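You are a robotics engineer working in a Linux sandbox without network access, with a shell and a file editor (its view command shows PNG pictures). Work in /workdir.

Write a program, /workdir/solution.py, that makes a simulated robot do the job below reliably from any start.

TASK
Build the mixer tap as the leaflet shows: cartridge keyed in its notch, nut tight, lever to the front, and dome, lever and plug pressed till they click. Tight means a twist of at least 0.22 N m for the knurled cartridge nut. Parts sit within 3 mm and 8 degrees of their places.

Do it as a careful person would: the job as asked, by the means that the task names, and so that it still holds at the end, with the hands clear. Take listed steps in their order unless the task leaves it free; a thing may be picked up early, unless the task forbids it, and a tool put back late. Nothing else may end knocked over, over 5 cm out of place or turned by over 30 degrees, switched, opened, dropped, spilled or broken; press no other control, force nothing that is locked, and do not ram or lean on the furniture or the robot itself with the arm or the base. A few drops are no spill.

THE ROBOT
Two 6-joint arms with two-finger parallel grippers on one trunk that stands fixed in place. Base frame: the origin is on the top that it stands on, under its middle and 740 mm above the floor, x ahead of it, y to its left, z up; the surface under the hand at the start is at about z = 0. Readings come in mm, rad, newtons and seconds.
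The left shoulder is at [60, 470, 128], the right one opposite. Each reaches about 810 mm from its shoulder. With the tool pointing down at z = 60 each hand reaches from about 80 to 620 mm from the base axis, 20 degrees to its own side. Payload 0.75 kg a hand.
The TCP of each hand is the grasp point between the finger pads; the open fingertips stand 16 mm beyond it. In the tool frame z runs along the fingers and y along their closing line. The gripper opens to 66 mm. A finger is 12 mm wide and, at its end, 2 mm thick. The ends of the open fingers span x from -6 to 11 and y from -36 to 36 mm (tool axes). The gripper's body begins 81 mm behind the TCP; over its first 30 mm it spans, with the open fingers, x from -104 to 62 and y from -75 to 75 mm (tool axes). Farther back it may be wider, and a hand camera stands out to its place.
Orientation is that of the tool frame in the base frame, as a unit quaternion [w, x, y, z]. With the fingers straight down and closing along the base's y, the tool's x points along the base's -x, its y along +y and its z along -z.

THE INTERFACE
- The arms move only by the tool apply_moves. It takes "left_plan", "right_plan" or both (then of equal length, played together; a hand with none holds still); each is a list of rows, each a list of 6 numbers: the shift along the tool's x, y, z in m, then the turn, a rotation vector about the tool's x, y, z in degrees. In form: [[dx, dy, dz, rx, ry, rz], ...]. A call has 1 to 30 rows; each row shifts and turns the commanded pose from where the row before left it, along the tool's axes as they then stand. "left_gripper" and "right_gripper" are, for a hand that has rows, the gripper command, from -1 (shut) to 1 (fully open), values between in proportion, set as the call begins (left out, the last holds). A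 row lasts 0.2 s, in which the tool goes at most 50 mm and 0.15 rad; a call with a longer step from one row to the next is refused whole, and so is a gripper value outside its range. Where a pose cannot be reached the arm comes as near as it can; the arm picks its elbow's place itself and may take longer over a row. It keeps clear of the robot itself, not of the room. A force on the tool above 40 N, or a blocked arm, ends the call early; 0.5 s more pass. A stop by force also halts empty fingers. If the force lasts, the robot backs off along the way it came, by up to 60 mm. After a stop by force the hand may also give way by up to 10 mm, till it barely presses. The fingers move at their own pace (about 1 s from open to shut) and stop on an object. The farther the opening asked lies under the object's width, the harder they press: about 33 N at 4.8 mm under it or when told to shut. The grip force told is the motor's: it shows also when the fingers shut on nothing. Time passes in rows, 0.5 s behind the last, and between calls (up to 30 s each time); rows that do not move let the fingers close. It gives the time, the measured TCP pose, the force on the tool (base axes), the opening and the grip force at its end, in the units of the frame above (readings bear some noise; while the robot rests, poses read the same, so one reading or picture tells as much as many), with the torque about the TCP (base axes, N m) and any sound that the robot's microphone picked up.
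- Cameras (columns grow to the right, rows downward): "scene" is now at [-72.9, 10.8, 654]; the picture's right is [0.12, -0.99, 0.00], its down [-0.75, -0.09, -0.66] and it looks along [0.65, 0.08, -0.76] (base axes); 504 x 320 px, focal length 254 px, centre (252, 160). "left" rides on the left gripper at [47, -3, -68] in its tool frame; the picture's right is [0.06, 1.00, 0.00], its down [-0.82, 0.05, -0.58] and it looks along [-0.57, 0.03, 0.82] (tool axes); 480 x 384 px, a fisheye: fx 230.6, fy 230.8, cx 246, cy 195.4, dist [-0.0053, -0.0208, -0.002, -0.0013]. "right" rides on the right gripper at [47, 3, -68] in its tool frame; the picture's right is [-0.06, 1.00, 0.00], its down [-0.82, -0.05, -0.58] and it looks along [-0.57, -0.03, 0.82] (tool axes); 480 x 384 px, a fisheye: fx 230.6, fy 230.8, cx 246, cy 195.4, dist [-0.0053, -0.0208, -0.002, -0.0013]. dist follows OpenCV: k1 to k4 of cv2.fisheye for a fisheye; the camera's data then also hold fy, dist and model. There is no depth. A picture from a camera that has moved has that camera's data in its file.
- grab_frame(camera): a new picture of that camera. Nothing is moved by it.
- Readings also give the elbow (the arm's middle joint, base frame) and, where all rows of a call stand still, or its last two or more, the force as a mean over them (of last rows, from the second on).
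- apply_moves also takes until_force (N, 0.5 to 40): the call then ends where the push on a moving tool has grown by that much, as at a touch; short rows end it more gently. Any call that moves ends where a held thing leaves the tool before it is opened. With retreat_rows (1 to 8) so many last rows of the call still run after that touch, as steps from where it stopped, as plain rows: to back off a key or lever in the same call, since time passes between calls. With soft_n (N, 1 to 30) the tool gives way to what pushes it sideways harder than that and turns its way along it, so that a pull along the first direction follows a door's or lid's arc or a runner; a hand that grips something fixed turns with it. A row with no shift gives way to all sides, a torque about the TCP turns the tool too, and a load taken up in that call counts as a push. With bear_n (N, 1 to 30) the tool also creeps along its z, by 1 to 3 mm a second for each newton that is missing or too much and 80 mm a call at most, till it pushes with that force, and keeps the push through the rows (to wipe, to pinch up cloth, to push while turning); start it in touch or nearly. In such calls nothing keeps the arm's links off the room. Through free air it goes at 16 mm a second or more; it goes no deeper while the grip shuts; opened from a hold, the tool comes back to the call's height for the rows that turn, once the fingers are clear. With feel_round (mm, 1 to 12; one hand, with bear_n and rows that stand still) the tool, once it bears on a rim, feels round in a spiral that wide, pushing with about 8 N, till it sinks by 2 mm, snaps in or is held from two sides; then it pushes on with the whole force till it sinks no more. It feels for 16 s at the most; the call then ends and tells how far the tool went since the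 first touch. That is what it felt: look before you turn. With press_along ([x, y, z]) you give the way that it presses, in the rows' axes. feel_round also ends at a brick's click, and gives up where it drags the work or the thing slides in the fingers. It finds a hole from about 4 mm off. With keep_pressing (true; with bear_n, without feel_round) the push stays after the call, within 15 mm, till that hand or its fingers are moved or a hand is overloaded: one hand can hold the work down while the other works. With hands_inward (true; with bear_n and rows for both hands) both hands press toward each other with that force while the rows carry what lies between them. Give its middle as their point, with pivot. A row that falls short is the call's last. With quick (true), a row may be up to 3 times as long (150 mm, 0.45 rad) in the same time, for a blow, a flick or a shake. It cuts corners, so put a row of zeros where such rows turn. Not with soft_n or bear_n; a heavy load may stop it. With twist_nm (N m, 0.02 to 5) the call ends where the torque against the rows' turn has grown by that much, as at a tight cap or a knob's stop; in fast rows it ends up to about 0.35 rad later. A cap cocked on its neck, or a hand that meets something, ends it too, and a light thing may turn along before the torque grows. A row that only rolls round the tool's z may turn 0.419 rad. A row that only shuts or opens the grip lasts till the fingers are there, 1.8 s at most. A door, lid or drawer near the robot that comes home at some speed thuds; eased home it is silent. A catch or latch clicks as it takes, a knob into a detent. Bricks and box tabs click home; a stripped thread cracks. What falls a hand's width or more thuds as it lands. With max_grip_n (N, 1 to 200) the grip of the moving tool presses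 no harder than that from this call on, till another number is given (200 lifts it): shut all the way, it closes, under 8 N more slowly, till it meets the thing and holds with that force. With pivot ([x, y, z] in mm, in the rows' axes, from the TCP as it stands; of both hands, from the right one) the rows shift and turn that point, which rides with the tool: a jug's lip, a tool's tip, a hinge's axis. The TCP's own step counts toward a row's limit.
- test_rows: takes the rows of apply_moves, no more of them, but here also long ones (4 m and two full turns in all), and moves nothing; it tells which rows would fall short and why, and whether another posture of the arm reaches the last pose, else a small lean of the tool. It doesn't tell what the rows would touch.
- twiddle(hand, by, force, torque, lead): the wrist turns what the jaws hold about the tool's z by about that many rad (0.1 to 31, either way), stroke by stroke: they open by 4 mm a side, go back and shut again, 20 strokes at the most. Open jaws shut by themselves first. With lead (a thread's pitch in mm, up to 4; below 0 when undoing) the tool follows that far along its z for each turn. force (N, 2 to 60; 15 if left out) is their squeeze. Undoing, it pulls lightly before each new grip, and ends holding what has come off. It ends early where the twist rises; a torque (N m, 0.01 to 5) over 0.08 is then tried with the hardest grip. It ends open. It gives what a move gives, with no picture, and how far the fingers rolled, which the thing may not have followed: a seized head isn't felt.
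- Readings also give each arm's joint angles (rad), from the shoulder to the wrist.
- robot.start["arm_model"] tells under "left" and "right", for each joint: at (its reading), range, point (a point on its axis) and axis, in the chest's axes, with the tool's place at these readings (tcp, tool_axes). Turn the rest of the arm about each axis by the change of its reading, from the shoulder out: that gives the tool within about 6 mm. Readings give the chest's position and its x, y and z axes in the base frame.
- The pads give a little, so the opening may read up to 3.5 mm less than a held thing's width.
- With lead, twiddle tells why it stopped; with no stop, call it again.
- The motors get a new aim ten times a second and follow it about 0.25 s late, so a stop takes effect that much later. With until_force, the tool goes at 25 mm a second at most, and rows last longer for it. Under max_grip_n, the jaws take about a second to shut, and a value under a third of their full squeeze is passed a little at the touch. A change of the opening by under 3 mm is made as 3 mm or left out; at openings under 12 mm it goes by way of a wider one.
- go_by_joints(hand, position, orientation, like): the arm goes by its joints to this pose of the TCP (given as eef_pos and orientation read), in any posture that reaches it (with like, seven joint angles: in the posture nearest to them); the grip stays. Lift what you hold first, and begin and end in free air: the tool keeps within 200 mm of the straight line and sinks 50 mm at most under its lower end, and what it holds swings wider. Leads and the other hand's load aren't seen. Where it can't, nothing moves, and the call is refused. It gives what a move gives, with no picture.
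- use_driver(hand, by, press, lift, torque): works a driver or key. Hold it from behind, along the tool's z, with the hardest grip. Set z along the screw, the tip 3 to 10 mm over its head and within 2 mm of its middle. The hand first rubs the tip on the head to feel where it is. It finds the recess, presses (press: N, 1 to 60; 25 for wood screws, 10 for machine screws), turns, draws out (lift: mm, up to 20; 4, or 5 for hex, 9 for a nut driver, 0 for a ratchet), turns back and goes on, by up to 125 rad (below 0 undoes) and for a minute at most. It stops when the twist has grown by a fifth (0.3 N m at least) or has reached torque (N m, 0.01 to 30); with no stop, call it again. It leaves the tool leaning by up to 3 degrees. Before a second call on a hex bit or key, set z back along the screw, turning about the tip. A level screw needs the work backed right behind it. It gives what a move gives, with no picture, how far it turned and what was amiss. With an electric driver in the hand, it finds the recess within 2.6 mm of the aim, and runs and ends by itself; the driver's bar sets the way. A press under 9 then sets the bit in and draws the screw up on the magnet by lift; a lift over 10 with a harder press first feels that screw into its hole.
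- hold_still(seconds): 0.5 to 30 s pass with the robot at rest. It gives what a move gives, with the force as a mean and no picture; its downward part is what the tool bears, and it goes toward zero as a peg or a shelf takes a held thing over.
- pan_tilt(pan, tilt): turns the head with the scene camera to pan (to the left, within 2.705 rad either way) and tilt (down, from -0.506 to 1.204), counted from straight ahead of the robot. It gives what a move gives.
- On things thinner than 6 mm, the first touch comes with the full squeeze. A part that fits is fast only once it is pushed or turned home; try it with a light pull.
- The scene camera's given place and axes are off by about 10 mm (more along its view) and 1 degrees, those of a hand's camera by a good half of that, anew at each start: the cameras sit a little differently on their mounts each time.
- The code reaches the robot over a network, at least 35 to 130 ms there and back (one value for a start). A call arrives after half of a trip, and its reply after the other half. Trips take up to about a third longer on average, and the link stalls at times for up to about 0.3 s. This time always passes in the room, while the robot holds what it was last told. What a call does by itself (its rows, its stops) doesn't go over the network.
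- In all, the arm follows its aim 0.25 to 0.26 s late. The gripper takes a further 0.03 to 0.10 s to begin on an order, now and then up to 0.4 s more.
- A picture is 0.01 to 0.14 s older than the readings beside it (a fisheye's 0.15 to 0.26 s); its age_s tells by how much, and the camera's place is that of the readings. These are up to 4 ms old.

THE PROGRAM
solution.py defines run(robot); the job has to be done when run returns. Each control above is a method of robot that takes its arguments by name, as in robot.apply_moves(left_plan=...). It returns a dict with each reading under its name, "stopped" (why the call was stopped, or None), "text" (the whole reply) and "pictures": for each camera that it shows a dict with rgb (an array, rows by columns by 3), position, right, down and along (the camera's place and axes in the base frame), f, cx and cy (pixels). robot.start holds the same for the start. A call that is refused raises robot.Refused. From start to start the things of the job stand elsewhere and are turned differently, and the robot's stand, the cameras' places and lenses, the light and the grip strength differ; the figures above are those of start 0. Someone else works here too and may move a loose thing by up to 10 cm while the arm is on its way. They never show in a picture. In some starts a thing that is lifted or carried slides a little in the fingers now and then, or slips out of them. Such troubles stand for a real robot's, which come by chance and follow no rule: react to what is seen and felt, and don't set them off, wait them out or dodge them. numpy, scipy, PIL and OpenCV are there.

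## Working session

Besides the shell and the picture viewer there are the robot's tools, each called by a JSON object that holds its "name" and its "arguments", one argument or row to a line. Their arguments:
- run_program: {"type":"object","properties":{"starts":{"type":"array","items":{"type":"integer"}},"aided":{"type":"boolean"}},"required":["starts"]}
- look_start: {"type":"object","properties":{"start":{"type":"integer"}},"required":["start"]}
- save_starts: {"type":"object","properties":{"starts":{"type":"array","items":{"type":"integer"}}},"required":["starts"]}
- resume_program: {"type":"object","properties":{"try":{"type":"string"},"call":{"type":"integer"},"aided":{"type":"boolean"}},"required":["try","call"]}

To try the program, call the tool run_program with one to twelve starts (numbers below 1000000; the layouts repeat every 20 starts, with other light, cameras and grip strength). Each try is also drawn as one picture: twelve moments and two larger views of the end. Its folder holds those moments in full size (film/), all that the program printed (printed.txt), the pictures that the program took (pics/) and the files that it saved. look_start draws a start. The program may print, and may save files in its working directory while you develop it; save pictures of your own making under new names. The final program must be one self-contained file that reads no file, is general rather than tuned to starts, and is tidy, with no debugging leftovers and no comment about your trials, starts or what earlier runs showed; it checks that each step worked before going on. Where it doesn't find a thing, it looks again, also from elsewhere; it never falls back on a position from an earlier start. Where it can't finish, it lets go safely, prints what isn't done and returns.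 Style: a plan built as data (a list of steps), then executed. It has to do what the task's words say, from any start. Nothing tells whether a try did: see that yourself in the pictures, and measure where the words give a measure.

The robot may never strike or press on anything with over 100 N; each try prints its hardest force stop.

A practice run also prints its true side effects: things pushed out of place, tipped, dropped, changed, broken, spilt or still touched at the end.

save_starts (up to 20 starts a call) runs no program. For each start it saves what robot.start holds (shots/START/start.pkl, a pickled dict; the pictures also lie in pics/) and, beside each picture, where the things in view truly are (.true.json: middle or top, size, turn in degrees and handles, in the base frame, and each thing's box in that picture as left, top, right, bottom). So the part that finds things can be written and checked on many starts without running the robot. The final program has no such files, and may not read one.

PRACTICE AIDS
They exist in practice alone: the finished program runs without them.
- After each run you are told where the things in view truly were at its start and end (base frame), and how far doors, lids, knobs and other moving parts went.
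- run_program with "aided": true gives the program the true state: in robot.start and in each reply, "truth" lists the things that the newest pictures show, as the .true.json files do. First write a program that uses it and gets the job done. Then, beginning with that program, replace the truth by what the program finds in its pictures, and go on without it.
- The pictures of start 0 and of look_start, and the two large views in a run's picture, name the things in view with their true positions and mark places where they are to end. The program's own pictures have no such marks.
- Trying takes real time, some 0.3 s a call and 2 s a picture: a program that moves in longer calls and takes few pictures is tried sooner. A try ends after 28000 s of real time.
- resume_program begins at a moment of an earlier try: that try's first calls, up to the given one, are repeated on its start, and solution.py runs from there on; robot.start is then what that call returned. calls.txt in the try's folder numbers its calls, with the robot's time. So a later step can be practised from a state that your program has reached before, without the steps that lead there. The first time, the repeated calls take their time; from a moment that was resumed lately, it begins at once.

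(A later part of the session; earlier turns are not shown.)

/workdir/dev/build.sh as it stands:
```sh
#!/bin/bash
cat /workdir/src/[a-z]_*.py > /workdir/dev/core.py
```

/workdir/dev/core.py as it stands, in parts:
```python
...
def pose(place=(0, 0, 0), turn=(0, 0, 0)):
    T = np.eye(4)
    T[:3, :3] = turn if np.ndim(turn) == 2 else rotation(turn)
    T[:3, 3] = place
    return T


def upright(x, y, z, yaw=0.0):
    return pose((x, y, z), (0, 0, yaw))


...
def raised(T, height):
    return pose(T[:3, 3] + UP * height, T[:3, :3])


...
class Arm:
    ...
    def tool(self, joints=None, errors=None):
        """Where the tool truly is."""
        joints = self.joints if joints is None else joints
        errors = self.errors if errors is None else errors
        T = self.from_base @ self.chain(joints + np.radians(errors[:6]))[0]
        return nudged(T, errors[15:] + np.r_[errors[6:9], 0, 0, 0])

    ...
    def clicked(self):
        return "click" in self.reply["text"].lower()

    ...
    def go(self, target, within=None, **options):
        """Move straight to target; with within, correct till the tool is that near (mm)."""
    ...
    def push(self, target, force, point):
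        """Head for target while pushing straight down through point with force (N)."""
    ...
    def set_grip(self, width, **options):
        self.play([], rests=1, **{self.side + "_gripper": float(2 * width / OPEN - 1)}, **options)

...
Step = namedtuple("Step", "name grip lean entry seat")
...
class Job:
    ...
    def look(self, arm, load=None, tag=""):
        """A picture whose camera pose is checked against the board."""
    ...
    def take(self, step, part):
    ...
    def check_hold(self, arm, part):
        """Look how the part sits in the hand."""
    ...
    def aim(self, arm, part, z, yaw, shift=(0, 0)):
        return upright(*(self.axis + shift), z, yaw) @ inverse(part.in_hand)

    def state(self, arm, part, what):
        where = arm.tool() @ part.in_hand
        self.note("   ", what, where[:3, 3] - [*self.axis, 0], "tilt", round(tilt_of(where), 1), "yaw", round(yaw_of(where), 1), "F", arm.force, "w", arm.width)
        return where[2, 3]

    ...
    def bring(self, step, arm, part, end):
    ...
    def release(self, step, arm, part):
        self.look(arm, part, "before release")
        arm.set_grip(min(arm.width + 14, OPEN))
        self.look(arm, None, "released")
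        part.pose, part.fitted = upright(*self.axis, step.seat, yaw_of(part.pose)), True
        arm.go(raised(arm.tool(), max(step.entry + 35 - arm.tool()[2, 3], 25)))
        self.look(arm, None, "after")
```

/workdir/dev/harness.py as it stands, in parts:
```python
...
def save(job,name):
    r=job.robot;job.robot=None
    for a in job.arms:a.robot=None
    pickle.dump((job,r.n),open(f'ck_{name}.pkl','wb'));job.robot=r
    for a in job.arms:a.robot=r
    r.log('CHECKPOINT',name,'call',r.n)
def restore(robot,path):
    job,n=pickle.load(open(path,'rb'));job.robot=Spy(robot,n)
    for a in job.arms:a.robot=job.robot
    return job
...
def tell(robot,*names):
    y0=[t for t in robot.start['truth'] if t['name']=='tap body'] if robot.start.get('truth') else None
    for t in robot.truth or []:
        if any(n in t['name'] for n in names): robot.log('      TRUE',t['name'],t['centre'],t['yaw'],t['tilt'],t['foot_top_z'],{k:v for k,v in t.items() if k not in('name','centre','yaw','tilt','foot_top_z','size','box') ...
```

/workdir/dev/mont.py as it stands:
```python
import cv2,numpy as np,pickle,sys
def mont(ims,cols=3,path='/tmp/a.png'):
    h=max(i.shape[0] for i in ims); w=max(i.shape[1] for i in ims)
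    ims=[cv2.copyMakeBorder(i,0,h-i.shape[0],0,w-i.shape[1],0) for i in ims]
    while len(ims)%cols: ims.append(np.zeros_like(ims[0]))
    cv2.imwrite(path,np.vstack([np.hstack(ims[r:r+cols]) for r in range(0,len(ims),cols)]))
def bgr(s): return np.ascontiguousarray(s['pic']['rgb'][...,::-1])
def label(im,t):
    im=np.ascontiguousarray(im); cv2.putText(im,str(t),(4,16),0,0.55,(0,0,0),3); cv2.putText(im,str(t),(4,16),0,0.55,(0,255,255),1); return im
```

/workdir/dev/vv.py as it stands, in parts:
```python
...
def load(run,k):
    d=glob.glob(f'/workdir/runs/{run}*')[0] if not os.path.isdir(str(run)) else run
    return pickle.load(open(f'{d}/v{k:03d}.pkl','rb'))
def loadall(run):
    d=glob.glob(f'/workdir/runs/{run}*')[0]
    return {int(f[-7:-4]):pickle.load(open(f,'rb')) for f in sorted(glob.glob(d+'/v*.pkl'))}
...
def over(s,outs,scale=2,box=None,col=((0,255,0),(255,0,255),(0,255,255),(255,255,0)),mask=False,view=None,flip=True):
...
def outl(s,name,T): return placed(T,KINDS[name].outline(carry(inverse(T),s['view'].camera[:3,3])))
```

```bash
cd /workdir; cat runs/020_start0/solution.py; echo ------; cat runs/021_start0/solution.py; echo -----; tail -30 runs/022_start0/log.txt; cat dev/vv.py dev/mv.py dev/fitc.py; python3 -c "
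import json
for t in json.load(open('shots/0/pics/000_scene.true.json')): print(t)
" 2>&1 | head -40; ls shots/0 shots/0/pics
```

```text
import sys; sys.path.insert(0,'/workdir/dev')
from core import *
from harness import *
def run(robot):
    job=restore(robot,'/workdir/runs/017_start0/ck_done4.pkl');robot=job.robot
    arm=job.arms[1];part=[p for p in job.parts if p.name=='cartridge'][0]
    part.pose=upright(0,0,103.5,180)
    h=part.in_hand;hold=pose((0,0,19))@inverse(h)
    arm.go(raised(part.pose@hold,5));arm.go(part.pose@hold);arm.set_grip(0)
    part.in_hand=inverse(arm.tool())@part.pose
    z=job.state(arm,part,'regrip')
    for F in (0,3,6,9,9,12,12,15,15,20,20,25,25):
        ok=arm.push(job.aim(arm,part,z-2,180),F,np.array([0,0,z]));z=job.state(arm,part,f'push {F}')
        if not ok: break
    job.look(arm,None,'pushed');tell(robot,'cartr')
    arm.go(raised(arm.tool(),0),free=False);job.state(arm,part,f'relax')
    job.release(Step('cartridge',(17,23,40),15,124,84),arm,part);tell(robot,'cartr','body');save(job,'done4')
------
import sys; sys.path.insert(0,'/workdir/dev')
from core import *
from harness import *
def run(robot):
    job=restore(robot,'/workdir/runs/020_start0/ck_done4.pkl');robot=job.robot
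    [p for p in job.parts if p.name=='cartridge'][0].pose[2,3]=92
    st=Step('nut',(24,4,19),10,144,120);i=5
    part=[p for p in job.parts if p.name==st.name and not p.fitted][0]
    arm,end=job.take(st,part);tell(robot,st.name[:5]);save(job,f'took{i}')
    job.bring(st,arm,part,end);tell(robot,st.name[:5],'body');save(job,f'over{i}')
    for z in (134,126,119):
        ok=arm.go(job.aim(arm,part,z,end),free=False);job.state(arm,part,f'down {z}')
    job.release(st,arm,part);tell(robot,'nut');save(job,f'done{i}')
    T=upright(0,0,120)@grip_pose(st,30,0)
    arm.set_grip(62)
    arm.go(raised(T,40));arm.go(raised(T,20));job.look(arm);arm.go(raised(T,8));arm.go(T,within=1);job.look(arm);save(job,'pre')
    for k in range(6):
        arm.read(robot.twiddle(hand=arm.side,by=6.28,force=15,torque=0.3,lead=1.5))
        job.look(arm);tell(robot,'nut','cartr');robot.log(difference(arm.tool(),T),arm.width,arm.joints)
-----
[266 322s] look 2  (70, 0.93) [-0.09 -0.01 -0.02  0.   -0.01  0.  ]
[266 322s]       TRUE knurled cartridge nut [275.0, 10.0, 129.0] -43.0 0 [119.0, 138.0] {}
[268 327s] roll -1.4 -1.412 True M [0.22, -0.13, 0.03] F [-0.05  0.34  0.1 ] w 47.9 [-0.34 -0.06  1.97  0.13 -0.29]
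[269 330s] roll 0 -0.012 True M [-0.29, -0.16, 0.06] F [2.82 7.26 5.57] w 47.9 [-0.42  0.14  1.63  0.28 -0.4 ]
[270 334s] roll 1.4 1.393 True M [-0.05, 0.01, 0.06] F [-0.56 -0.26 -0.62] w 47.9 [-0.53 -0.14  1.3   0.31 -0.16]
[271 337s] roll 2.8 2.789 True M [0.25, -0.21, 0.05] F [-1.19 -1.79 -0.49] w 47.9 [-0.44 -0.13  1.02  0.31  0.07]
[274 348s] roll -2.8 -2.803 True M [-0.04, 0.02, 0.02] F [-1.93 -3.31 -1.52] w 59.8 [-0.45 -0.21  3.47  0.04  0.46]
[275 348s] look 3  (68, 0.91) [-0.07  0.04  0.    0.01 -0.03  0.01]
[275 348s]       TRUE knurled cartridge nut [275.0, 10.0, 128.0] -3.0 0 [118.0, 137.0] {}
[277 353s] roll -1.4 -1.415 True M [0.06, -0.06, 0.03] F [0.97 1.92 0.17] w 49.0 [-0.31 -0.1   3.12  0.25 -0.45]
[278 356s] roll 0 -0.014 True M [-0.01, -0.11, -0.01] F [-0.87 -1.64 -0.12] w 49.0 [-0.38 -0.19  2.96  0.2  -0.35]
[279 360s] roll 1.4 1.384 True M [0.01, -0.04, 0.03] F [-0.37  0.26  0.26] w 49.0 [-0.64 -0.11  2.78  0.32 -0.17]
[280 363s] roll 2.8 2.784 True M [0.06, -0.13, 0.09] F [-0.77 -1.    0.02] w 49.0 [-0.52  0.06  2.6   0.33  0.21]
[283 375s] roll -2.8 -2.808 True M [0.07, -0.05, 0.03] F [-1.38 -2.81 -2.  ] w 59.8 [-0.1  -0.23  3.44  0.24  0.44]
[284 375s] look 4  (68, 0.91) [-0.06  0.02 -0.03 -0.01  0.   -0.01]
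[284 375s]       TRUE knurled cartridge nut [275.0, 10.0, 126.0] 36.0 0 [117.0, 136.0] {}
[286 379s] roll -1.4 -1.417 True M [0.19, -0.15, 0.06] F [-1.66 -2.54  0.08] w 49.6 [-0.43 -0.14  3.26  0.25 -0.44]
[287 383s] roll 0 -0.021 True M [0.03, -0.16, 0.09] F [-1.01 -1.49 -0.27] w 49.6 [-0.45 -0.04  3.02  0.22 -0.37]
[288 385s]    >> apply_moves {'twist_nm': 0.3} stopped in row 8 (right hand): the torque grew by the amount asked; the commanded pose is now the measured one | stopped in row 8 (right hand): the torque grew by the amount asked; the commanded pose is now the measured one
[288 385s] roll 1.4 0.668 False M [-0.12, 0.08, -0.14] F [0.66 3.69 2.3 ] w 48.3 [-0.3  -0.13  3.03  0.26 -0.38]
[289 385s] look 5  (55, 0.53) [-0.2   0.03  0.15  0.11  0.02 -0.1 ]
[289 385s]       TRUE knurled cartridge nut [275.0, 10.0, 125.0] -149.0 0 [116.0, 135.0] {}
[289 385s] CHECKPOINT tight call 289
[290 386s] roll 0.7 0.668 True M [-0.25, -0.08, 0.19] F [0.78 1.82 1.79] w 47.9 [-0.52 -0.02  3.27  0.39 -0.27]
[291 387s] roll 0.73 0.688 True M [-0.19, -0.01, 0.43] F [-0.6  -1.87  0.  ] w 47.9 [-0.81 -0.26  3.28  0.3  -0.23]
[292 388s] roll 0.76 0.714 True M [-0.14, -0.04, 0.48] F [ 0.37 -0.02  0.46] w 48.3 [-0.81 -0.26  3.28  0.31 -0.22]
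[294 389s] look 6  (106, 0.87) [-0.07  0.   -0.12 -0.02 -0.04 -0.03]
[294 389s]       TRUE knurled cartridge nut [275.0, 10.0, 125.0] -149.0 0 [116.0, 135.0] {}
[294 389s]       TRUE tap body [275.0, 10.0, 68.0] -90.0 0 [12.0, 124.0] {}
[294 389s] CHECKPOINT done call 294
from core import *
from mont import *
import glob,os
np.set_printoptions(precision=2,suppress=True,linewidth=200)
def load(run,k):
    d=glob.glob(f'/workdir/runs/{run}*')[0] if not os.path.isdir(str(run)) else run
    return pickle.load(open(f'{d}/v{k:03d}.pkl','rb'))
def loadall(run):
    d=glob.glob(f'/workdir/runs/{run}*')[0]
    return {int(f[-7:-4]):pickle.load(open(f,'rb')) for f in sorted(glob.glob(d+'/v*.pkl'))}
def img(s): return np.ascontiguousarray(s['pic']['rgb'][...,::-1])
def samp(s,P):
    u=s['view'].seen(P).astype(np.float32); return cv2.remap(img(s),u[...,0],u[...,1],cv2.INTER_CUBIC)
def plane(s,o,e,f,s0,s1,z0,z1,sc=6):
    a,z=np.meshgrid(np.arange(s0,s1,1/sc),np.arange(z1,z0,-1/sc))
    im=samp(s,np.array(o)+a[...,None]*np.array(e)+z[...,None]*np.array(f))
    for zz in range(int(np.ceil(z0/5))*5,int(z1),5):
        y=int((z1-zz)*sc);cv2.line(im,(0,y),(8 if zz%10 else 16,y),(0,255,0));cv2.line(im,(im.shape[1]-8,y),(im.shape[1],y),(0,255,0))
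        if zz%10==0:cv2.putText(im,str(zz),(0,y-2),0,.4,(0,0,255))
    for ss in range(int(np.ceil(s0/5))*5,int(s1),5):
        x=int((ss-s0)*sc);cv2.line(im,(x,0),(x,6 if ss%10 else 12),(0,255,0))
        if ss%10==0:cv2.putText(im,str(ss),(x-8,24),0,.35,(0,0,255))
    return im
def side(s,xy,z0,z1,r,sc=6):
    p=s['view'].camera[:3,3];d=unit(np.array([xy[0]-p[0],xy[1]-p[1],0]))
    return plane(s,[*xy,0],[d[1],-d[0],0],UP,-r,r,z0,z1,sc)
def top(s,xy,z,r,sc=6,ry=None): return plane(s,[*xy,z],[0,-1,0],[1,0,0],-(ry or r),ry or r,-r,r,sc)
def over(s,outs,scale=2,box=None,col=((0,255,0),(255,0,255),(0,255,255),(255,255,0)),mask=False,view=None,flip=True):
    v=view or s['view'];im=img(s)
    if mask is not False:
        m=v.clear if mask is True else mask
        im=im.copy();im[...,0]=np.where(m>0,im[...,0],im[...,0]//2+100)
    im=cv2.resize(im,None,fx=scale,fy=scale,interpolation=cv2.INTER_CUBIC)
    for o,c in zip(outs,col*9):
        for u in (v.seen(o[:,:3])+.5)*scale-.5:
            if np.abs(u).max()<5000: cv2.circle(im,tuple((u*16).astype(int)),14,c,-1,cv2.LINE_AA,4)
    if box is not None:
        if len(box)==2: u=v.seen(np.array(box[0],float)).astype(int);box=[u[0]-box[1],u[1]-box[1],u[0]+box[1],u[1]+box[1]]
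        im=im[max(0,box[1])*scale:max(1,box[3])*scale,max(0,box[0])*scale:max(1,box[2])*scale]
    return np.ascontiguousarray(im[::-1,::-1]) if flip else im
def outl(s,name,T): return placed(T,KINDS[name].outline(carry(inverse(T),s['view'].camera[:3,3])))
from vv import *
def multifit(views,model,dims,T,spread=(3,3,2,2,2,5),reaches=(4,3,2,2,1.5,1.5),free=None,solids=()):
    keys=[k for k in dims if free is None or k in free]
    x=np.zeros(6+len(keys));P=1/np.r_[spread,[1.5]*len(keys)]**2
    def out(v,x):
        Tx=nudged(T,x[:6]);d=dict(dims);d.update({k:dims[k]+x[6+i] for i,k in enumerate(keys)})
        return placed(inverse(v.camera)@Tx,model(carry(inverse(Tx),v.camera[:3,3]),**d))
    for reach in reaches:
        M=[v.match(out(v,x),reach,v.without(solids)) for v in views]
        f=lambda s:np.concatenate([((v.pixels(out(v,x+s)[:,:3])-m[0])*m[1]).sum(1) for v,m in zip(views,M)])
        found=np.concatenate([m[2] for m in M]);r,J=slopes(f,len(x))
        for _ in range(4):
            w=found/(1+(3*r/reach)**2);H=J.T@(J*w[:,None])+np.diag(P);s=-np.linalg.solve(H,J.T@(w*r)+P*x);x=x+s;r=r+J@s
    Tx=nudged(T,x[:6]);d=dict(dims);d.update({k:dims[k]+x[6+i] for i,k in enumerate(keys)})
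    print('pose',Tx[:3,3],rotation_vector(Tx[:3,:3]),'tilt',round(tilt_of(Tx),1),{k:round(float(v),2) for k,v in d.items()},'hits',int((found*np.exp(-r*r)).sum()),'of',sum(m[3].sum() for m in M))
    return Tx,d,[placed(v.camera,out(v,x)) for v in views]
def showfit(SS,T,outs,z,r,cols=4,path='/tmp/a.png'):
    ims=[]
    for s,o in zip(SS,outs):
        v=s['view'];d=np.linalg.norm(T[:3,3]+UP*z-v.camera[:3,3]);px=int(r*230/d)
        im=over(s,[o],max(1,int(200/px)),box=(T[:3,3]+UP*z,px));ims.append(im)
    mont(ims,cols,path)
from mv import *
V=pickle.load(open('V0.pkl','rb'))
def near(views,p,dmax,z=20):
    out=[]
    for s in views:
        v=s['view'];q=np.array([*p[:2],p[2]+z],float)
        if np.linalg.norm(q-v.camera[:3,3])<dmax and pick(cv2.erode(v.clear,np.ones((25,25))),v.seen(q[None]))[0]>.9: out.append(s)
    return out
if __name__=='__main__':
    S=loadall('015');S4=loadall('014')
    SS=near(V,(-29.4,-124.9,12),260,35)+[S[k] for k in(1,2,3)]+[S4[k] for k in (1,2,3)];print(len(SS))
    def cart(eye,r0,z0,r,zs,rs,rn,zb,zt,rt,rst,zst,rtop,ztop,kw,kr,k0,k1):
        E=[near_arc(r0,z0,WARMER,14,eye),sides(r,4,36,WARMER,10,eye),near_arc(rs,zs,CHANGED,14,eye),near_arc(rn,zb,COOLER,14,eye),sides(rn,42,53,CHANGED,4,eye),far_arc(rt,zt,CHANGED,14,eye),sides(rst,57,66,CHANGED,4,eye),near_arc(rst,zst,COOLER,8,eye),far_arc(rtop,ztop,CHANGED,6,eye)]
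        for way in(1,-1):
            x=16.6 if way*eye[1]>3.5 else kr
            if eye[0]>17:
                E.append(line([x,way*kw,14],[x,way*kw,32],[0,way,0],DARKER,7))
        if eye[0]>17: E+= [line([17,-3,k1],[17,3,k1],[0,0,1],DARKER,3),line([kr,-2,k0],[kr,2,k0],[0,0,-1],DARKER,3)]
        return np.vstack(E)
    D=dict(r0=17,z0=0,r=17,zs=39,rs=17,rn=12,zb=39,zt=54,rt=12,rst=5,zst=55,rtop=3.5,ztop=69,kw=3.5,kr=21,k0=10,k1=37)
    T,d,o=multifit([s['view'] for s in SS],cart,D,upright(-29.4,-124.9,12,-145),spread=(2,2,.01,.01,.01,2))
    showfit(SS[-4:],T,o[-4:],35,42)
time_s
things
shots/0:
pics
start.pkl

shots/0/pics:
000_left.json
000_left.png
000_left.true.json
000_right.json
000_right.png
000_right.true.json
000_scene.json
000_scene.png
000_scene.true.json
```

View /workdir/start0/pics/000_scene.png

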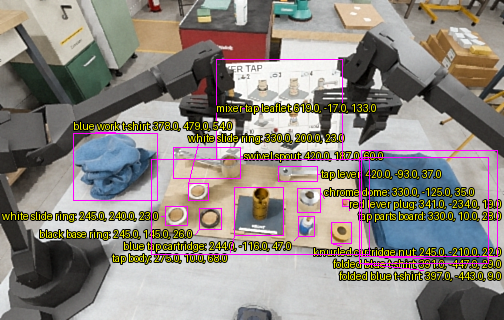

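```bash
cd /workdir; cat > solution.py <<'EOF'
import sys; sys.path.insert(0,'/workdir/dev')
from core import *
from harness import *
def run(robot):
    job=restore(robot,'/workdir/runs/022_start0/ck_done.pkl');robot=job.robot
    [p for p in job.parts if p.name=='nut'][0].pose[2,3]=116
    arm=job.arms[1]
    arm.set_grip(62,max_grip_n=200)
    arm.go(raised(arm.tool(),50))
    st=Step('dome',(29,18,36),10,163,98);i=6
    part=[p for p in job.parts if p.name==st.name and not p.fitted][0]
    arm,end=job.take(st,part);tell(robot,st.name[:5]);save(job,f'took{i}')
    job.bring(st,arm,part,end);tell(robot,st.name[:5],'body');save(job,f'over{i}')
    for z in (150,138,130,120,110,104):
        ok=arm.go(job.aim(arm,part,z,end),free=False);zz=job.state(arm,part,f'down {z}')
        if zz>z+3.5: break
    job.look(arm,part);tell(robot,'dome');save(job,'low6')
    z=zz
    for F in (0,3,6,9,12,15,20,25,30):
        ok=arm.push(job.aim(arm,part,z-2,end),F,np.array([0,0,z]));z=job.state(arm,part,f'push {F}')
        if not ok or arm.clicked(): break
    job.check_hold(arm,part);tell(robot,'dome')
    arm.go(raised(arm.tool(),0),free=False);job.state(arm,part,f'relax')
    job.release(st,arm,part);tell(robot,'dome','body');save(job,'done6')
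EOF
bash dev/build.sh
```

```text
(no output)
```

{"name": "resume_program", "arguments": {
  "try": "022_start0",
  "call": 294,
  "aided": true
}}

```text
start 0: the program ran to its end; ended at 451 s after 57 calls; force stops 0; side effects: none; picture: runs/023_start0/film.png
truly, at the start (base frame, mm): black base ring middle [245.0, 145.0, 26.0], turned -90.0 degrees; white slide ring middle [245.0, 240.0, 23.0], turned -90.0 degrees; white slide ring middle [330.0, 200.0, 23.0], turned -90.0 degrees; swivel spout middle [420.0, 187.0, 60.0], turned 90.0 degrees; blue tap cartridge middle [244.0, -116.0, 47.0], turned -55.0 degrees; knurled cartridge nut middle [245.0, -210.0, 22.0], turned -90.0 degrees; chrome dome middle [330.0, -125.0, 35.0], turned -90.0 degrees; tap lever middle [420.0, -93.0, 37.0], turned 0.0 degrees; red lever plug middle [341.0, -234.0, 19.0], turned -95.0 degrees; tap body middle [275.0, 10.0, 68.0], turned -90.0 degrees; tap parts board middle [330.0, 10.0, 28.0], turned -90.0 degrees; mixer tap leaflet middle [619.0, -17.0, 133.0], turned -78.0 degrees; folded blue t-shirt middle [391.0, -447.0, 29.0], turned -89.0 degrees; blue work t-shirt middle [378.0, 479.0, 54.0], its own corners (two of the hem, then the upper outer ends) [[467.0, 449.0, 2.0], [418.0, 468.0, 1.0], [481.0, 540.0, 16.0], [451.0, 522.0, 5.0]], the middle of its top edge [349.0, 484.0, 98.0], 10% lying open; folded blue t-shirt middle [397.0, -443.0, 9.0], turned -91.0 degrees
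truly, at the end (base frame, mm): black base ring middle [276.0, 10.0, 30.0], turned -95.0 degrees; white slide ring middle [276.0, 10.0, 39.0], turned -104.0 degrees; white slide ring middle [275.0, 10.0, 95.0], turned -117.0 degrees; swivel spout middle [225.0, 61.0, 84.0], turned 134.0 degrees; blue tap cartridge middle [273.0, 10.0, 126.0], turned -91.0 degrees; knurled cartridge nut middle [275.0, 10.0, 125.0], turned -149.0 degrees; chrome dome middle [275.0, 10.0, 122.0], turned -81.0 degrees; tap lever middle [422.0, -94.0, 35.0], turned 2.0 degrees; red lever plug middle [341.0, -234.0, 19.0], turned -95.0 degrees; tap body middle [275.0, 10.0, 68.0], turned -90.0 degrees; tap parts board middle [330.0, 10.0, 28.0], turned -90.0 degrees; blue work t-shirt middle [378.0, 479.0, 54.0], its own corners (two of the hem, then the upper outer ends) [[467.0, 449.0, 2.0], [418.0, 468.0, 1.0], [481.0, 540.0, 16.0], [451.0, 522.0, 5.0]], the middle of its top edge [349.0, 484.0, 98.0], 10% lying open; mixer tap leaflet middle [619.0, -17.0, 133.0], turned -78.0 degrees
```

```bash
cd /workdir; cat runs/023_start0/log.txt | cut -c1-260
```

```text
[296 392s] plan dome right cost 9 room 26 end -74 hand yaw 50 lean 25
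[297 393s] route right [  54.73 -135.32  106.9 ] room 23 top 196
[300 398s] look 1 spot dome (96, 0.83) [ 0.1  -0.24  0.01 -0.07 -0.02  0.1 ]
[300 398s]    spot [  55.06 -134.83   11.3 ] [ 0.06  0.17 -0.7   0.11 -0.12 -0.03] 81 0.79
[302 400s] look 2 spot dome (67, 0.73) [-0.04 -0.07  0.07 -0.01  0.01  0.03]
[302 400s]    spot [  55.43 -134.46   10.93] [ 0.37  0.37 -0.37 -0.05 -0.25 -0.07] 85 0.83
[319 416s] look 3 spot dome (32, 0.53) [ 0.01  0.02 -0.16 -0.03  0.01  0.01]
[319 416s]    spot [  55.39 -134.86   11.43] [-0.04 -0.4   0.5  -0.05  0.04 -0.02] 76 0.8
[319 416s]    at [ 0.24 -0.54  0.76 -0.14 -0.13 -0.16]
[320 418s]    shut 56.4 32.5 [ 0.21  0.19  0.91 -0.05 -0.48  0.2 ]
[321 418s] look 4 hold dome (33, 0.58) [ 0.01  0.    0.   -0.03 -0.01  0.01]
[321 418s]    hold 56.4 [ 0.21  0.23 -0.14 -0.02  0.17  0.02] 65 0.78 in hand [14.62 -0.06 32.84] tilt 0.2
[323 420s] look 5 hold dome (56, 0.71) [ 0.06  0.04 -0.1   0.01  0.01 -0.03]
[323 420s]    hold 56.4 [ 0.07  0.   -0.08 -0.    0.03  0.  ] 55 0.66 in hand [14.69 -0.06 32.76] tilt 0.4
[323 420s]       TRUE chrome dome [330.0, -125.0, 65.0] -90.0 1 [41.0, 88.0] {}
[323 420s] CHECKPOINT took6 call 323
[323 420s] route right [ -0.04  -0.52 220.9 ] room 24 top 221
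[325 425s] look 6 hold dome (61, 0.92) [ 0.1   0.09  0.12  0.04 -0.04 -0.03]
[325 425s]    hold 56.4 [-0.11  0.06 -0.08 -0.12 -0.22  0.1 ] 45 0.54 in hand [14.58  0.01 32.68] tilt 0.3
[328 427s] look 7 hold dome (57, 0.92) [-0.07 -0.01  0.05  0.    0.04  0.02]
[328 427s]    hold 56.4 [-0.03 -0.05 -0.03  0.04 -0.06 -0.03] 45 0.54 in hand [14.56 -0.04 32.65] tilt 0.5
[328 427s]     over [ -0.09  -1.44 164.85] tilt 0.5 yaw -74.5 F [-0.39  0.51  2.1 ] w 56.4
[328 427s]       TRUE chrome dome [276.0, 8.0, 188.0] -75.0 1 [165.0, 212.0] {}
[328 427s]       TRUE tap body [275.0, 10.0, 68.0] -90.0 0 [12.0, 124.0] {}
[328 427s] CHECKPOINT over6 call 328
[329 428s]     down 150 [ -1.09  -1.35 145.19] tilt 0.4 yaw -74.2 F [-0.41 -0.59  1.5 ] w 56.4
[330 429s]     down 138 [  0.79  -0.74 136.93] tilt 0.2 yaw -74.7 F [ 0.5  -0.01  2.  ] w 56.4
[331 430s]     down 130 [ -0.73   1.01 128.57] tilt 0.3 yaw -74.1 F [0.31 0.6  2.8 ] w 56.4
[332 431s]     down 120 [  0.17   0.06 121.17] tilt 0.1 yaw -74.4 F [1.71 6.97 2.2 ] w 56.4
[333 432s]     down 110 [ -0.53   0.14 110.74] tilt 0.2 yaw -74.4 F [0.44 2.39 3.3 ] w 56.4
[334 433s]     down 104 [ -0.23  -0.08 103.84] tilt 0.1 yaw -74.1 F [2.12 1.47 2.2 ] w 56.4
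[335 433s] look 8  (46, 0.87) [-0.01  0.03  0.2   0.01 -0.03  0.01]
[335 433s]       TRUE chrome dome [275.0, 10.0, 127.0] -74.0 0 [104.0, 151.0] {}
[335 433s] CHECKPOINT low6 call 335
[336 435s]     push 0 [ -0.46  -0.02 101.79] tilt 0.1 yaw -74.5 F [0.49 1.62 2.6 ] w 56.4
[337 436s]     push 3 [-0.36  0.12 99.23] tilt 0.1 yaw -74.5 F [0.04 2.02 6.92] w 56.4
[338 438s]     push 6 [ 0.13  0.88 99.02] tilt 0.2 yaw -74.4 F [ 1.02  3.07 12.76] w 56.4
[339 439s]     push 9 [ 0.33  0.95 98.88] tilt 0.2 yaw -74.3 F [-0.32  0.01 14.01] w 56.4
[340 440s]    >> apply_moves {} None | heard: snap
[340 440s]     push 12 [ 0.2   0.67 97.51] tilt 0.2 yaw -74.0 F [-2.12 -3.05 16.4 ] w 56.4
[341 442s]     push 15 [ 0.1   0.7  97.42] tilt 0.2 yaw -74.0 F [ 0.61  2.43 18.99] w 56.4
[342 443s]     push 20 [ 0.21  0.71 95.21] tilt 0.3 yaw -74.2 F [ 2.01  7.   20.  ] w 56.4
[343 444s]     push 25 [-1.17 -2.38 79.2 ] tilt 1.7 yaw -73.5 F [ 1.57  4.24 21.16] w 56.1
[344 446s]     push 30 [-1.35 -2.84 74.13] tilt 1.1 yaw -74.0 F [ 1.85  4.95 25.07] w 55.8
[345 446s] look 9 hold dome (48, 0.82) [ 0.05 -0.    0.06 -0.01 -0.02  0.01]
[345 446s]    hold 55.8 [ 1.55 -0.53  3.04 -0.15  0.13  0.12] 4 0.04 in hand [16.11 -0.58 35.69] tilt 1.2
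[345 446s]       TRUE chrome dome [275.0, 10.0, 121.0] -81.0 0 [98.0, 144.0] {}
[346 447s]     relax [-0.88 -3.33 70.98] tilt 1.1 yaw -73.8 F [-0.72 -1.09 -3.8 ] w 55.8
[347 447s] look 10 before release (49, 0.86) [ 0.02  0.02  0.02 -0.01 -0.    0.  ]
[349 448s] look 11 released (48, 0.83) [ 0.    0.04  0.01 -0.    0.01 -0.  ]
[351 451s] look 12 after (91, 0.86) [ 0.01 -0.05 -0.15  0.07  0.05  0.01]
[351 451s]       TRUE chrome dome [275.0, 10.0, 122.0] -81.0 0 [99.0, 145.0] {}
[351 451s]       TRUE tap body [275.0, 10.0, 68.0] -90.0 0 [12.0, 124.0] {}
[351 451s] CHECKPOINT done6 call 351
```

```bash
cd /workdir; grep -h heard runs/*/replies.txt | sort | uniq -c; grep -l heard runs/*/replies.txt; cat > solution.py <<'EOF'
import sys; sys.path.insert(0,'/workdir/dev')
from core import *
from harness import *
def run(robot):
    job=restore(robot,'/workdir/runs/023_start0/ck_done6.pkl');robot=job.robot
    st=Step('lever',(21,6,26),10,162,146);i=7
    part=[p for p in job.parts if p.name==st.name and not p.fitted][0]
    arm,end=job.take(st,part);tell(robot,st.name[:5]);save(job,f'took{i}')
    job.bring(st,arm,part,end);tell(robot,st.name[:5],'body');save(job,f'over{i}')
    for z in (160,157,154,151,148):
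        ok=arm.go(job.aim(arm,part,z,end),free=False);zz=job.state(arm,part,f'down {z}')
        if zz>z+3.5: break
    job.look(arm,part);tell(robot,'lever');save(job,'low7')
    z=zz
    for F in (0,3,6,9,12,15,18,20):
        ok=arm.push(job.aim(arm,part,z-2,end),F,np.array([0,0,z]));z=job.state(arm,part,f'push {F}')
        if not ok or 'heard' in arm.reply['text']: break
    job.check_hold(arm,part);tell(robot,'lever')
    arm.go(raised(arm.tool(),0),free=False);job.state(arm,part,f'relax')
    job.release(st,arm,part);tell(robot,'lever','body');save(job,'done7')
EOF
```

```text
      1 heard: snap
runs/023_start0/replies.txt
```

{"name": "resume_program", "arguments": {
  "try": "023_start0",
  "call": 351,
  "aided": true
}}

```text
start 0: the program ran to its end; ended at 498 s after 42 calls; force stops 0; side effects: none; picture: runs/024_start0/film.png
truly, at the start (base frame, mm): black base ring middle [245.0, 145.0, 26.0], turned -90.0 degrees; white slide ring middle [245.0, 240.0, 23.0], turned -90.0 degrees; white slide ring middle [330.0, 200.0, 23.0], turned -90.0 degrees; swivel spout middle [420.0, 187.0, 60.0], turned 90.0 degrees; blue tap cartridge middle [244.0, -116.0, 47.0], turned -55.0 degrees; knurled cartridge nut middle [245.0, -210.0, 22.0], turned -90.0 degrees; chrome dome middle [330.0, -125.0, 35.0], turned -90.0 degrees; tap lever middle [420.0, -93.0, 37.0], turned 0.0 degrees; red lever plug middle [341.0, -234.0, 19.0], turned -95.0 degrees; tap body middle [275.0, 10.0, 68.0], turned -90.0 degrees; tap parts board middle [330.0, 10.0, 28.0], turned -90.0 degrees; mixer tap leaflet middle [619.0, -17.0, 133.0], turned -78.0 degrees; folded blue t-shirt middle [391.0, -447.0, 29.0], turned -89.0 degrees; blue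 work t-shirt middle [378.0, 479.0, 54.0], its own corners (two of the hem, then the upper outer ends) [[467.0, 449.0, 2.0], [418.0, 468.0, 1.0], [481.0, 540.0, 16.0], [451.0, 522.0, 5.0]], the middle of its top edge [349.0, 484.0, 98.0], 10% lying open; folded blue t-shirt middle [397.0, -443.0, 9.0], turned -91.0 degrees
truly, at the end (base frame, mm): black base ring middle [276.0, 10.0, 30.0], turned -95.0 degrees; white slide ring middle [276.0, 10.0, 39.0], turned -104.0 degrees; white slide ring middle [275.0, 10.0, 95.0], turned -117.0 degrees; swivel spout middle [225.0, 61.0, 84.0], turned 134.0 degrees; blue tap cartridge middle [273.0, 10.0, 126.0], turned -91.0 degrees; knurled cartridge nut middle [275.0, 10.0, 125.0], turned -149.0 degrees; chrome dome middle [275.0, 10.0, 122.0], turned -81.0 degrees; tap lever middle [238.0, 10.0, 167.0], turned -90.0 degrees; red lever plug middle [341.0, -234.0, 19.0], turned -95.0 degrees; tap body middle [275.0, 10.0, 68.0], turned -90.0 degrees; tap parts board middle [330.0, 10.0, 28.0], turned -90.0 degrees; blue work t-shirt middle [378.0, 479.0, 54.0], its own corners (two of the hem, then the upper outer ends) [[467.0, 449.0, 2.0], [418.0, 468.0, 1.0], [481.0, 540.0, 16.0], [451.0, 522.0, 5.0]], the middle of its top edge [349.0, 484.0, 98.0], 10% lying open; mixer tap leaflet middle [619.0, -17.0, 133.0], turned -78.0 degrees
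```

```bash
cd /workdir; cat runs/024_start0/log.txt | cut -c1-260
```

```text
[351 451s] plan lever right cost 24 room 11 end 180 hand yaw 111 lean 30
[352 452s] route right [145.35 -67.46 105.56] room 32 top 217
[355 458s] look 1 spot lever (105, 0.72) [ 0.04  0.07 -0.26 -0.03 -0.03 -0.03]
[355 458s]    spot [143.78 -64.24  20.4 ] [-1.22  0.53 -0.23  4.96  2.65  3.42] 47 0.66
[357 460s] look 2 spot lever (76, 0.62) [-0.08  0.14  0.01 -0.05  0.07 -0.04]
[357 460s]    spot [144.03 -64.03  19.61] [ 0.25  0.21 -0.79  0.4  -1.11 -0.24] 42 0.55
[364 467s] look 3 spot lever (43, 0.44) [-0.16 -0.05 -0.15  0.    0.01 -0.02]
[364 467s]    spot [144.59 -63.78  20.07] [ 0.56  0.25  0.46  0.43  0.8  -1.37] 32 0.37
[364 467s]    at [ 1.35 -0.48  0.7   0.23  0.6  -1.44]
[365 468s]    shut 41.5 32.7 [ 0.91 -0.37  0.32  0.18  0.76 -1.46]
[366 468s] look 4 hold lever (19, 0.41) [ 0.   -0.02  0.01 -0.   -0.   -0.01]
[366 468s]    hold 41.5 [-2.63 -0.35  3.04 -0.02  1.1   0.46] 36 0.48 in hand [ 9.21 -0.91 24.66] tilt 8.9
[368 470s] look 5 hold lever (39, 0.57) [-0.07  0.06  0.02  0.03  0.01  0.01]
[368 470s]    hold 41.5 [ 0.09 -0.03 -0.2  -0.81  0.66 -0.55] 36 0.48 in hand [ 9.29 -0.95 24.46] tilt 0.9
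[368 470s]       TRUE tap lever [420.0, -92.0, 70.0] 1.0 1 [50.0, 89.0] {}
[368 470s]       TRUE red lever plug [341.0, -234.0, 19.0] -95.0 0 [12.0, 26.0] {}
[368 470s] CHECKPOINT took7 call 368
[368 470s] route right [ -4.98  -0.4  209.7 ] room 23 top 229
[372 480s] look 6 hold lever (70, 0.92) [ 0.15 -0.23  0.21  0.05 -0.13  0.07]
[372 480s]    hold 41.5 [-0.16  0.26  0.21  0.63 -1.35  1.17] 27 0.36 in hand [ 9.13 -0.69 24.67] tilt 2.1
[375 482s] look 7 hold lever (59, 0.89) [-0.05 -0.04 -0.08 -0.05  0.06 -0.03]
[375 482s]    hold 41.5 [ 1.96  0.89 -0.56 -0.39  2.21 -1.49] 24 0.34 in hand [11.09  0.2  24.12] tilt 2.0
[375 482s]     over [ -2.36   0.23 165.2 ] tilt 2.0 yaw -178.4 F [ 1.3  -0.02  1.4 ] w 41.5
[375 482s]       TRUE tap lever [235.0, 9.0, 188.0] -89.0 2 [168.0, 209.0] {}
[375 482s]       TRUE red lever plug [341.0, -234.0, 19.0] -95.0 0 [12.0, 26.0] {}
[375 482s]       TRUE tap body [275.0, 10.0, 68.0] -90.0 0 [12.0, 124.0] {}
[375 482s] CHECKPOINT over7 call 375
[376 483s]     down 160 [ -0.78   1.29 158.12] tilt 0.2 yaw -179.7 F [2.55 9.26 0.5 ] w 41.5
[377 484s]     down 157 [  0.33   0.53 154.56] tilt 0.2 yaw -180.0 F [0.11 0.5  1.2 ] w 41.5
[378 485s]     down 154 [  0.38   0.76 152.74] tilt 0.3 yaw -179.9 F [2.33 8.06 0.8 ] w 41.5
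[379 486s]     down 151 [  0.52   1.2  150.36] tilt 0.5 yaw 179.9 F [2.13 1.77 1.3 ] w 41.5
[380 487s]     down 148 [  0.68   0.65 146.09] tilt 0.2 yaw -179.6 F [1.45 3.18 2.4 ] w 41.5
[381 487s] look 8  (59, 0.95) [ 0.02 -0.04  0.04 -0.01 -0.02  0.01]
[381 487s]       TRUE tap lever [237.0, 10.0, 168.0] -90.0 2 [147.0, 189.0] {}
[381 487s]       TRUE red lever plug [341.0, -234.0, 19.0] -95.0 0 [12.0, 26.0] {}
[381 487s] CHECKPOINT low7 call 381
[382 488s]     push 0 [  1.13   1.33 145.15] tilt 0.5 yaw -179.6 F [1.12 3.98 9.89] w 41.5
[383 490s]     push 3 [  1.35   1.74 144.84] tilt 0.8 yaw -179.5 F [ 0.51  3.65 14.58] w 41.5
[384 491s]     push 6 [  1.43   1.69 144.83] tilt 0.8 yaw -179.7 F [-0.27 -0.85 12.24] w 41.5
[385 492s]     push 9 [  1.35   1.65 144.71] tilt 0.7 yaw -179.5 F [-0.69 -3.05 12.49] w 41.5
[386 494s]    >> apply_moves {} None | heard: snap
[386 494s]     push 12 [  1.4    1.08 143.53] tilt 0.6 yaw -179.8 F [ 1.34  1.76 17.87] w 41.5
[387 494s] look 9 hold lever (59, 0.94) [-0.01 -0.04  0.03  0.02 -0.    0.  ]
[387 494s]    hold 41.5 [-1.72 -0.25  1.62 -1.02  0.98  0.37] 24 0.32 in hand [ 9.37 -0.05 25.74] tilt 1.5
[387 494s]       TRUE tap lever [238.0, 10.0, 167.0] -90.0 0 [148.0, 186.0] {}
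[387 494s]       TRUE red lever plug [341.0, -234.0, 19.0] -95.0 0 [12.0, 26.0] {}
[388 495s]     relax [  3.68   1.69 143.33] tilt 1.6 yaw -179.4 F [1.15 3.28 5.  ] w 41.5
[389 495s] look 10 before release (60, 0.95) [-0.02 -0.03  0.    0.01  0.01 -0.01]
[391 496s] look 11 released (57, 0.93) [-0.02 -0.01  0.01  0.02  0.02 -0.01]
[393 498s] look 12 after (74, 0.92) [-0.02  0.04 -0.04 -0.02  0.02 -0.01]
[393 498s]       TRUE tap lever [238.0, 10.0, 167.0] -90.0 0 [148.0, 186.0] {}
[393 498s]       TRUE red lever plug [341.0, -234.0, 19.0] -95.0 0 [12.0, 26.0] {}
[393 498s]       TRUE tap body [275.0, 10.0, 68.0] -90.0 0 [12.0, 124.0] {}
[393 498s] CHECKPOINT done7 call 393
```

```bash
cd /workdir/dev; cat mont.py; cat > /tmp/s.py <<'EOF'
import sys; sys.path.insert(0,'/workdir/dev')
from vv import *
S=loadall('024')
ims=[]
for k in (1,2,3,5,7,12):
    s=S[k];T=[p for n,p in s['parts'] if n=='lever'][0]
    ims.append(over(s,[outl(s,'lever',T)],2,box=[90,60,390,340]))
mont(ims,3,'/tmp/a.png')
EOF
python3 /tmp/s.py
```

```text
import cv2,numpy as np,pickle,sys
def mont(ims,cols=3,path='/tmp/a.png'):
    h=max(i.shape[0] for i in ims); w=max(i.shape[1] for i in ims)
    ims=[cv2.copyMakeBorder(i,0,h-i.shape[0],0,w-i.shape[1],0) for i in ims]
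    while len(ims)%cols: ims.append(np.zeros_like(ims[0]))
    cv2.imwrite(path,np.vstack([np.hstack(ims[r:r+cols]) for r in range(0,len(ims),cols)]))
def bgr(s): return np.ascontiguousarray(s['pic']['rgb'][...,::-1])
def label(im,t):
    im=np.ascontiguousarray(im); cv2.putText(im,str(t),(4,16),0,0.55,(0,0,0),3); cv2.putText(im,str(t),(4,16),0,0.55,(0,255,255),1); return im
```

View /tmp/a.png

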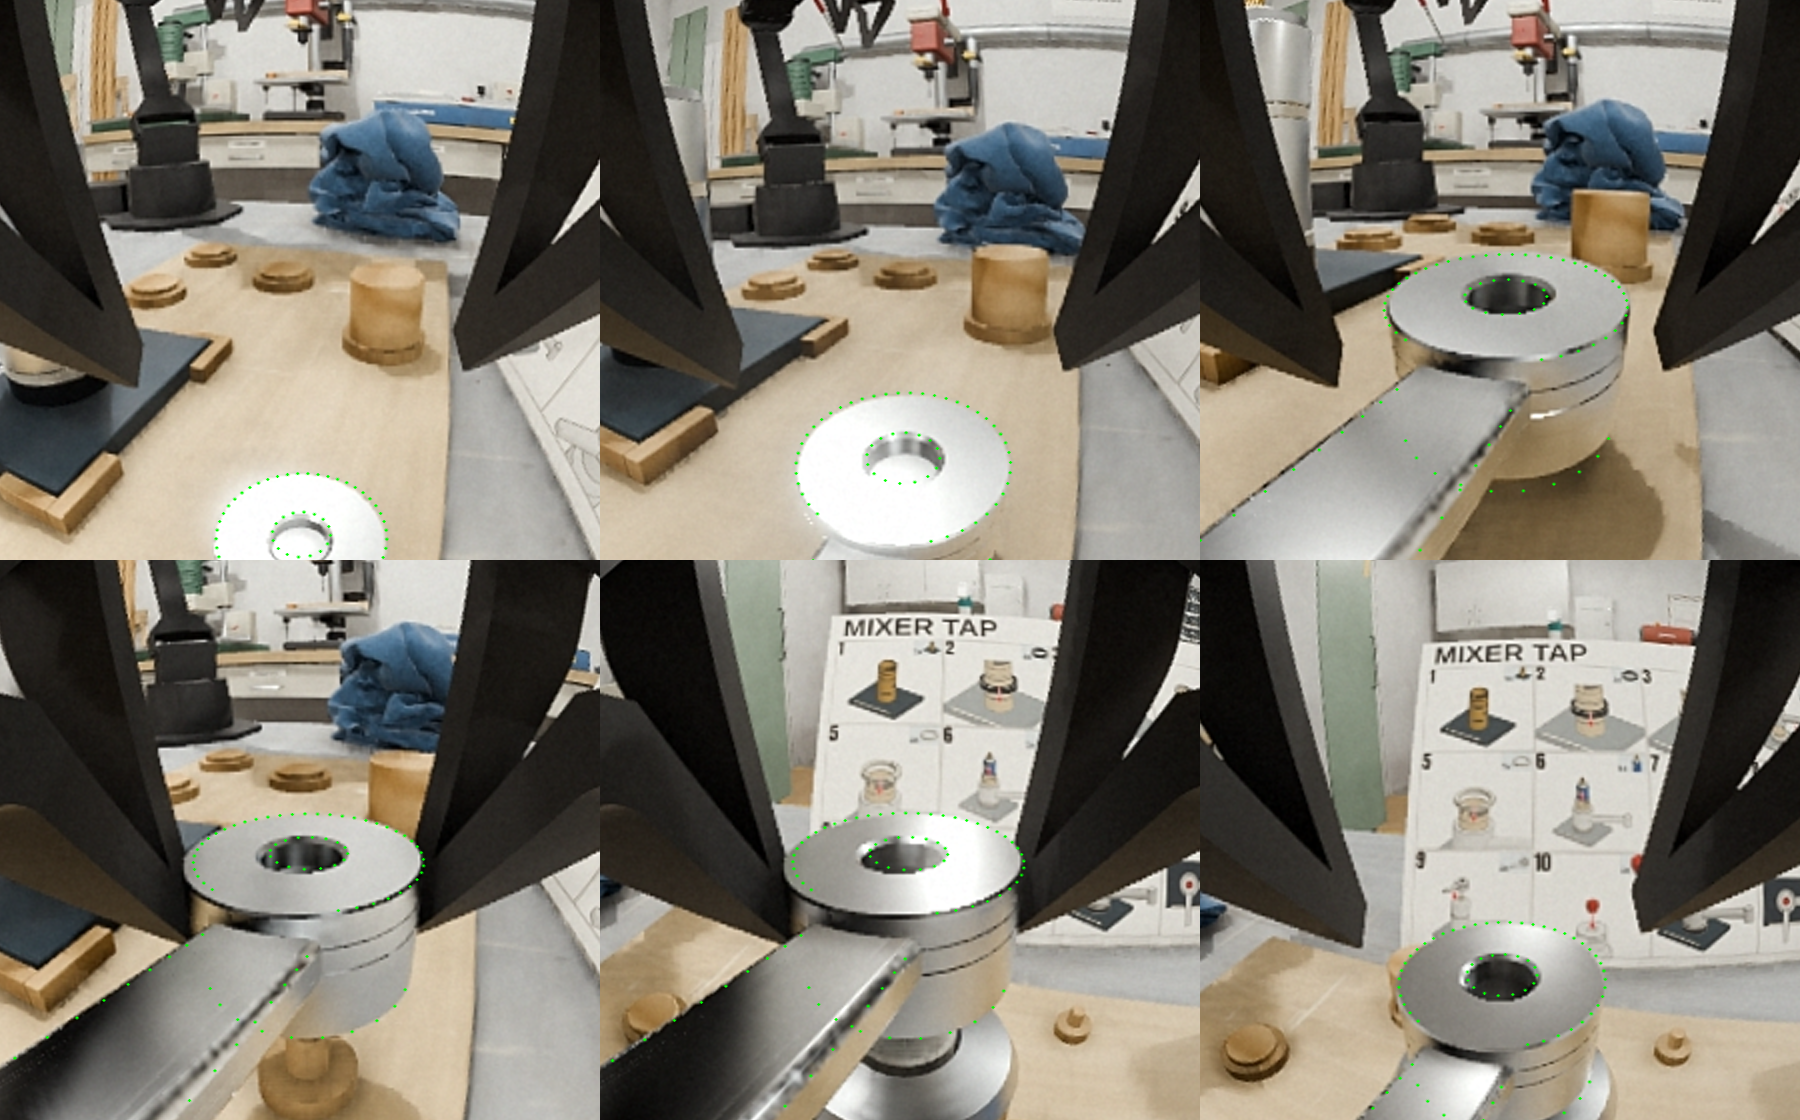

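```bash
cd /workdir; cat > solution.py <<'EOF'
import sys; sys.path.insert(0,'/workdir/dev')
from core import *
from harness import *
def run(robot):
    job=restore(robot,'/workdir/runs/024_start0/ck_done7.pkl');robot=job.robot
    [p for p in job.parts if p.name=='lever'][0].pose=upright(0,0,148,180)
    st=Step('plug',(8.9,7.5,13),10,174,168);i=8
    part=[p for p in job.parts if p.name==st.name and not p.fitted][0]
    arm,end=job.take(st,part);tell(robot,st.name[:5]);save(job,f'took{i}')
    job.bring(st,arm,part,end);tell(robot,st.name[:5],'body');save(job,f'over{i}')
    for z in (175,172,170):
        ok=arm.go(job.aim(arm,part,z,end),free=False);zz=job.state(arm,part,f'down {z}')
        if zz>z+3.5: break
    job.look(arm,part);tell(robot,'plug');save(job,'low8')
    z=zz
    for F in (0,3,6,9,12,15):
        ok=arm.push(job.aim(arm,part,z-1,end),F,np.array([0,0,z]));z=job.state(arm,part,f'push {F}')
        if not ok or 'heard' in arm.reply['text']: break
    job.check_hold(arm,part);tell(robot,'plug')
    arm.go(raised(arm.tool(),0),free=False);job.state(arm,part,f'relax')
    job.release(st,arm,part);tell(robot,'plug','body');save(job,'done8')
EOF
```

```text
(no output)
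```

{"name": "resume_program", "arguments": {
  "try": "024_start0",
  "call": 393,
  "aided": true
}}

```text
start 0: the program crashed; ended at 603 s after 28 calls; force stops 0; side effects: none; picture: runs/025_start0/film.png
truly, at the start (base frame, mm): black base ring middle [245.0, 145.0, 26.0], turned -90.0 degrees; white slide ring middle [245.0, 240.0, 23.0], turned -90.0 degrees; white slide ring middle [330.0, 200.0, 23.0], turned -90.0 degrees; swivel spout middle [420.0, 187.0, 60.0], turned 90.0 degrees; blue tap cartridge middle [244.0, -116.0, 47.0], turned -55.0 degrees; knurled cartridge nut middle [245.0, -210.0, 22.0], turned -90.0 degrees; chrome dome middle [330.0, -125.0, 35.0], turned -90.0 degrees; tap lever middle [420.0, -93.0, 37.0], turned 0.0 degrees; red lever plug middle [341.0, -234.0, 19.0], turned -95.0 degrees; tap body middle [275.0, 10.0, 68.0], turned -90.0 degrees; tap parts board middle [330.0, 10.0, 28.0], turned -90.0 degrees; mixer tap leaflet middle [619.0, -17.0, 133.0], turned -78.0 degrees; folded blue t-shirt middle [391.0, -447.0, 29.0], turned -89.0 degrees; blue work t-shirt middle [378.0, 479.0, 54.0], its own corners (two of the hem, then the upper outer ends) [[467.0, 449.0, 2.0], [418.0, 468.0, 1.0], [481.0, 540.0, 16.0], [451.0, 522.0, 5.0]], the middle of its top edge [349.0, 484.0, 98.0], 10% lying open; folded blue t-shirt middle [397.0, -443.0, 9.0], turned -91.0 degrees
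truly, at the end (base frame, mm): black base ring middle [276.0, 10.0, 30.0], turned -95.0 degrees; white slide ring middle [276.0, 10.0, 39.0], turned -104.0 degrees; white slide ring middle [275.0, 10.0, 95.0], turned -117.0 degrees; swivel spout middle [225.0, 61.0, 84.0], turned 134.0 degrees; blue tap cartridge middle [273.0, 10.0, 126.0], turned -91.0 degrees; chrome dome middle [275.0, 10.0, 122.0], turned -81.0 degrees; tap lever middle [371.0, -112.0, 24.0], turned -152.0 degrees; red lever plug middle [341.0, -234.0, 19.0], turned -95.0 degrees; mixer tap leaflet middle [624.0, -14.0, 133.0], turned -77.0 degrees; tap parts board middle [330.0, 10.0, 28.0], turned -90.0 degrees; tap body middle [275.0, 10.0, 68.0], turned -90.0 degrees; blue work t-shirt middle [378.0, 479.0, 54.0], its own corners (two of the hem, then the upper outer ends) [[467.0, 449.0, 2.0], [418.0, 468.0, 1.0], [481.0, 540.0, 16.0], [451.0, 522.0, 5.0]], the middle of its top edge [349.0, 484.0, 98.0], 10% lying open; folded blue t-shirt middle [391.0, -447.0, 29.0], turned -89.0 degrees; folded blue t-shirt middle [397.0, -443.0, 9.0], turned -91.0 degrees
Traceback (most recent call last):
  File "solution.py", line 10, in run
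    job.bring(st,arm,part,end);tell(robot,st.name[:5],'body');save(job,f'over{i}')
    ~~~~~~~~~^^^^^^^^^^^^^^^^^
  File "/workdir/dev/core.py", line 993, in bring
    self.travel(arm, over, part)
    ~~~~~~~~~~~^^^^^^^^^^^^^^^^^
  File "/workdir/dev/core.py", line 823, in travel
    self.route(arm, target, load)
    ~~~~~~~~~~^^^^^^^^^^^^^^^^^^^
  File "/workdir/dev/core.py", line 839, in route
    raise Trouble("a pose is out of reach")
core.Trouble: a pose is out of reach
```

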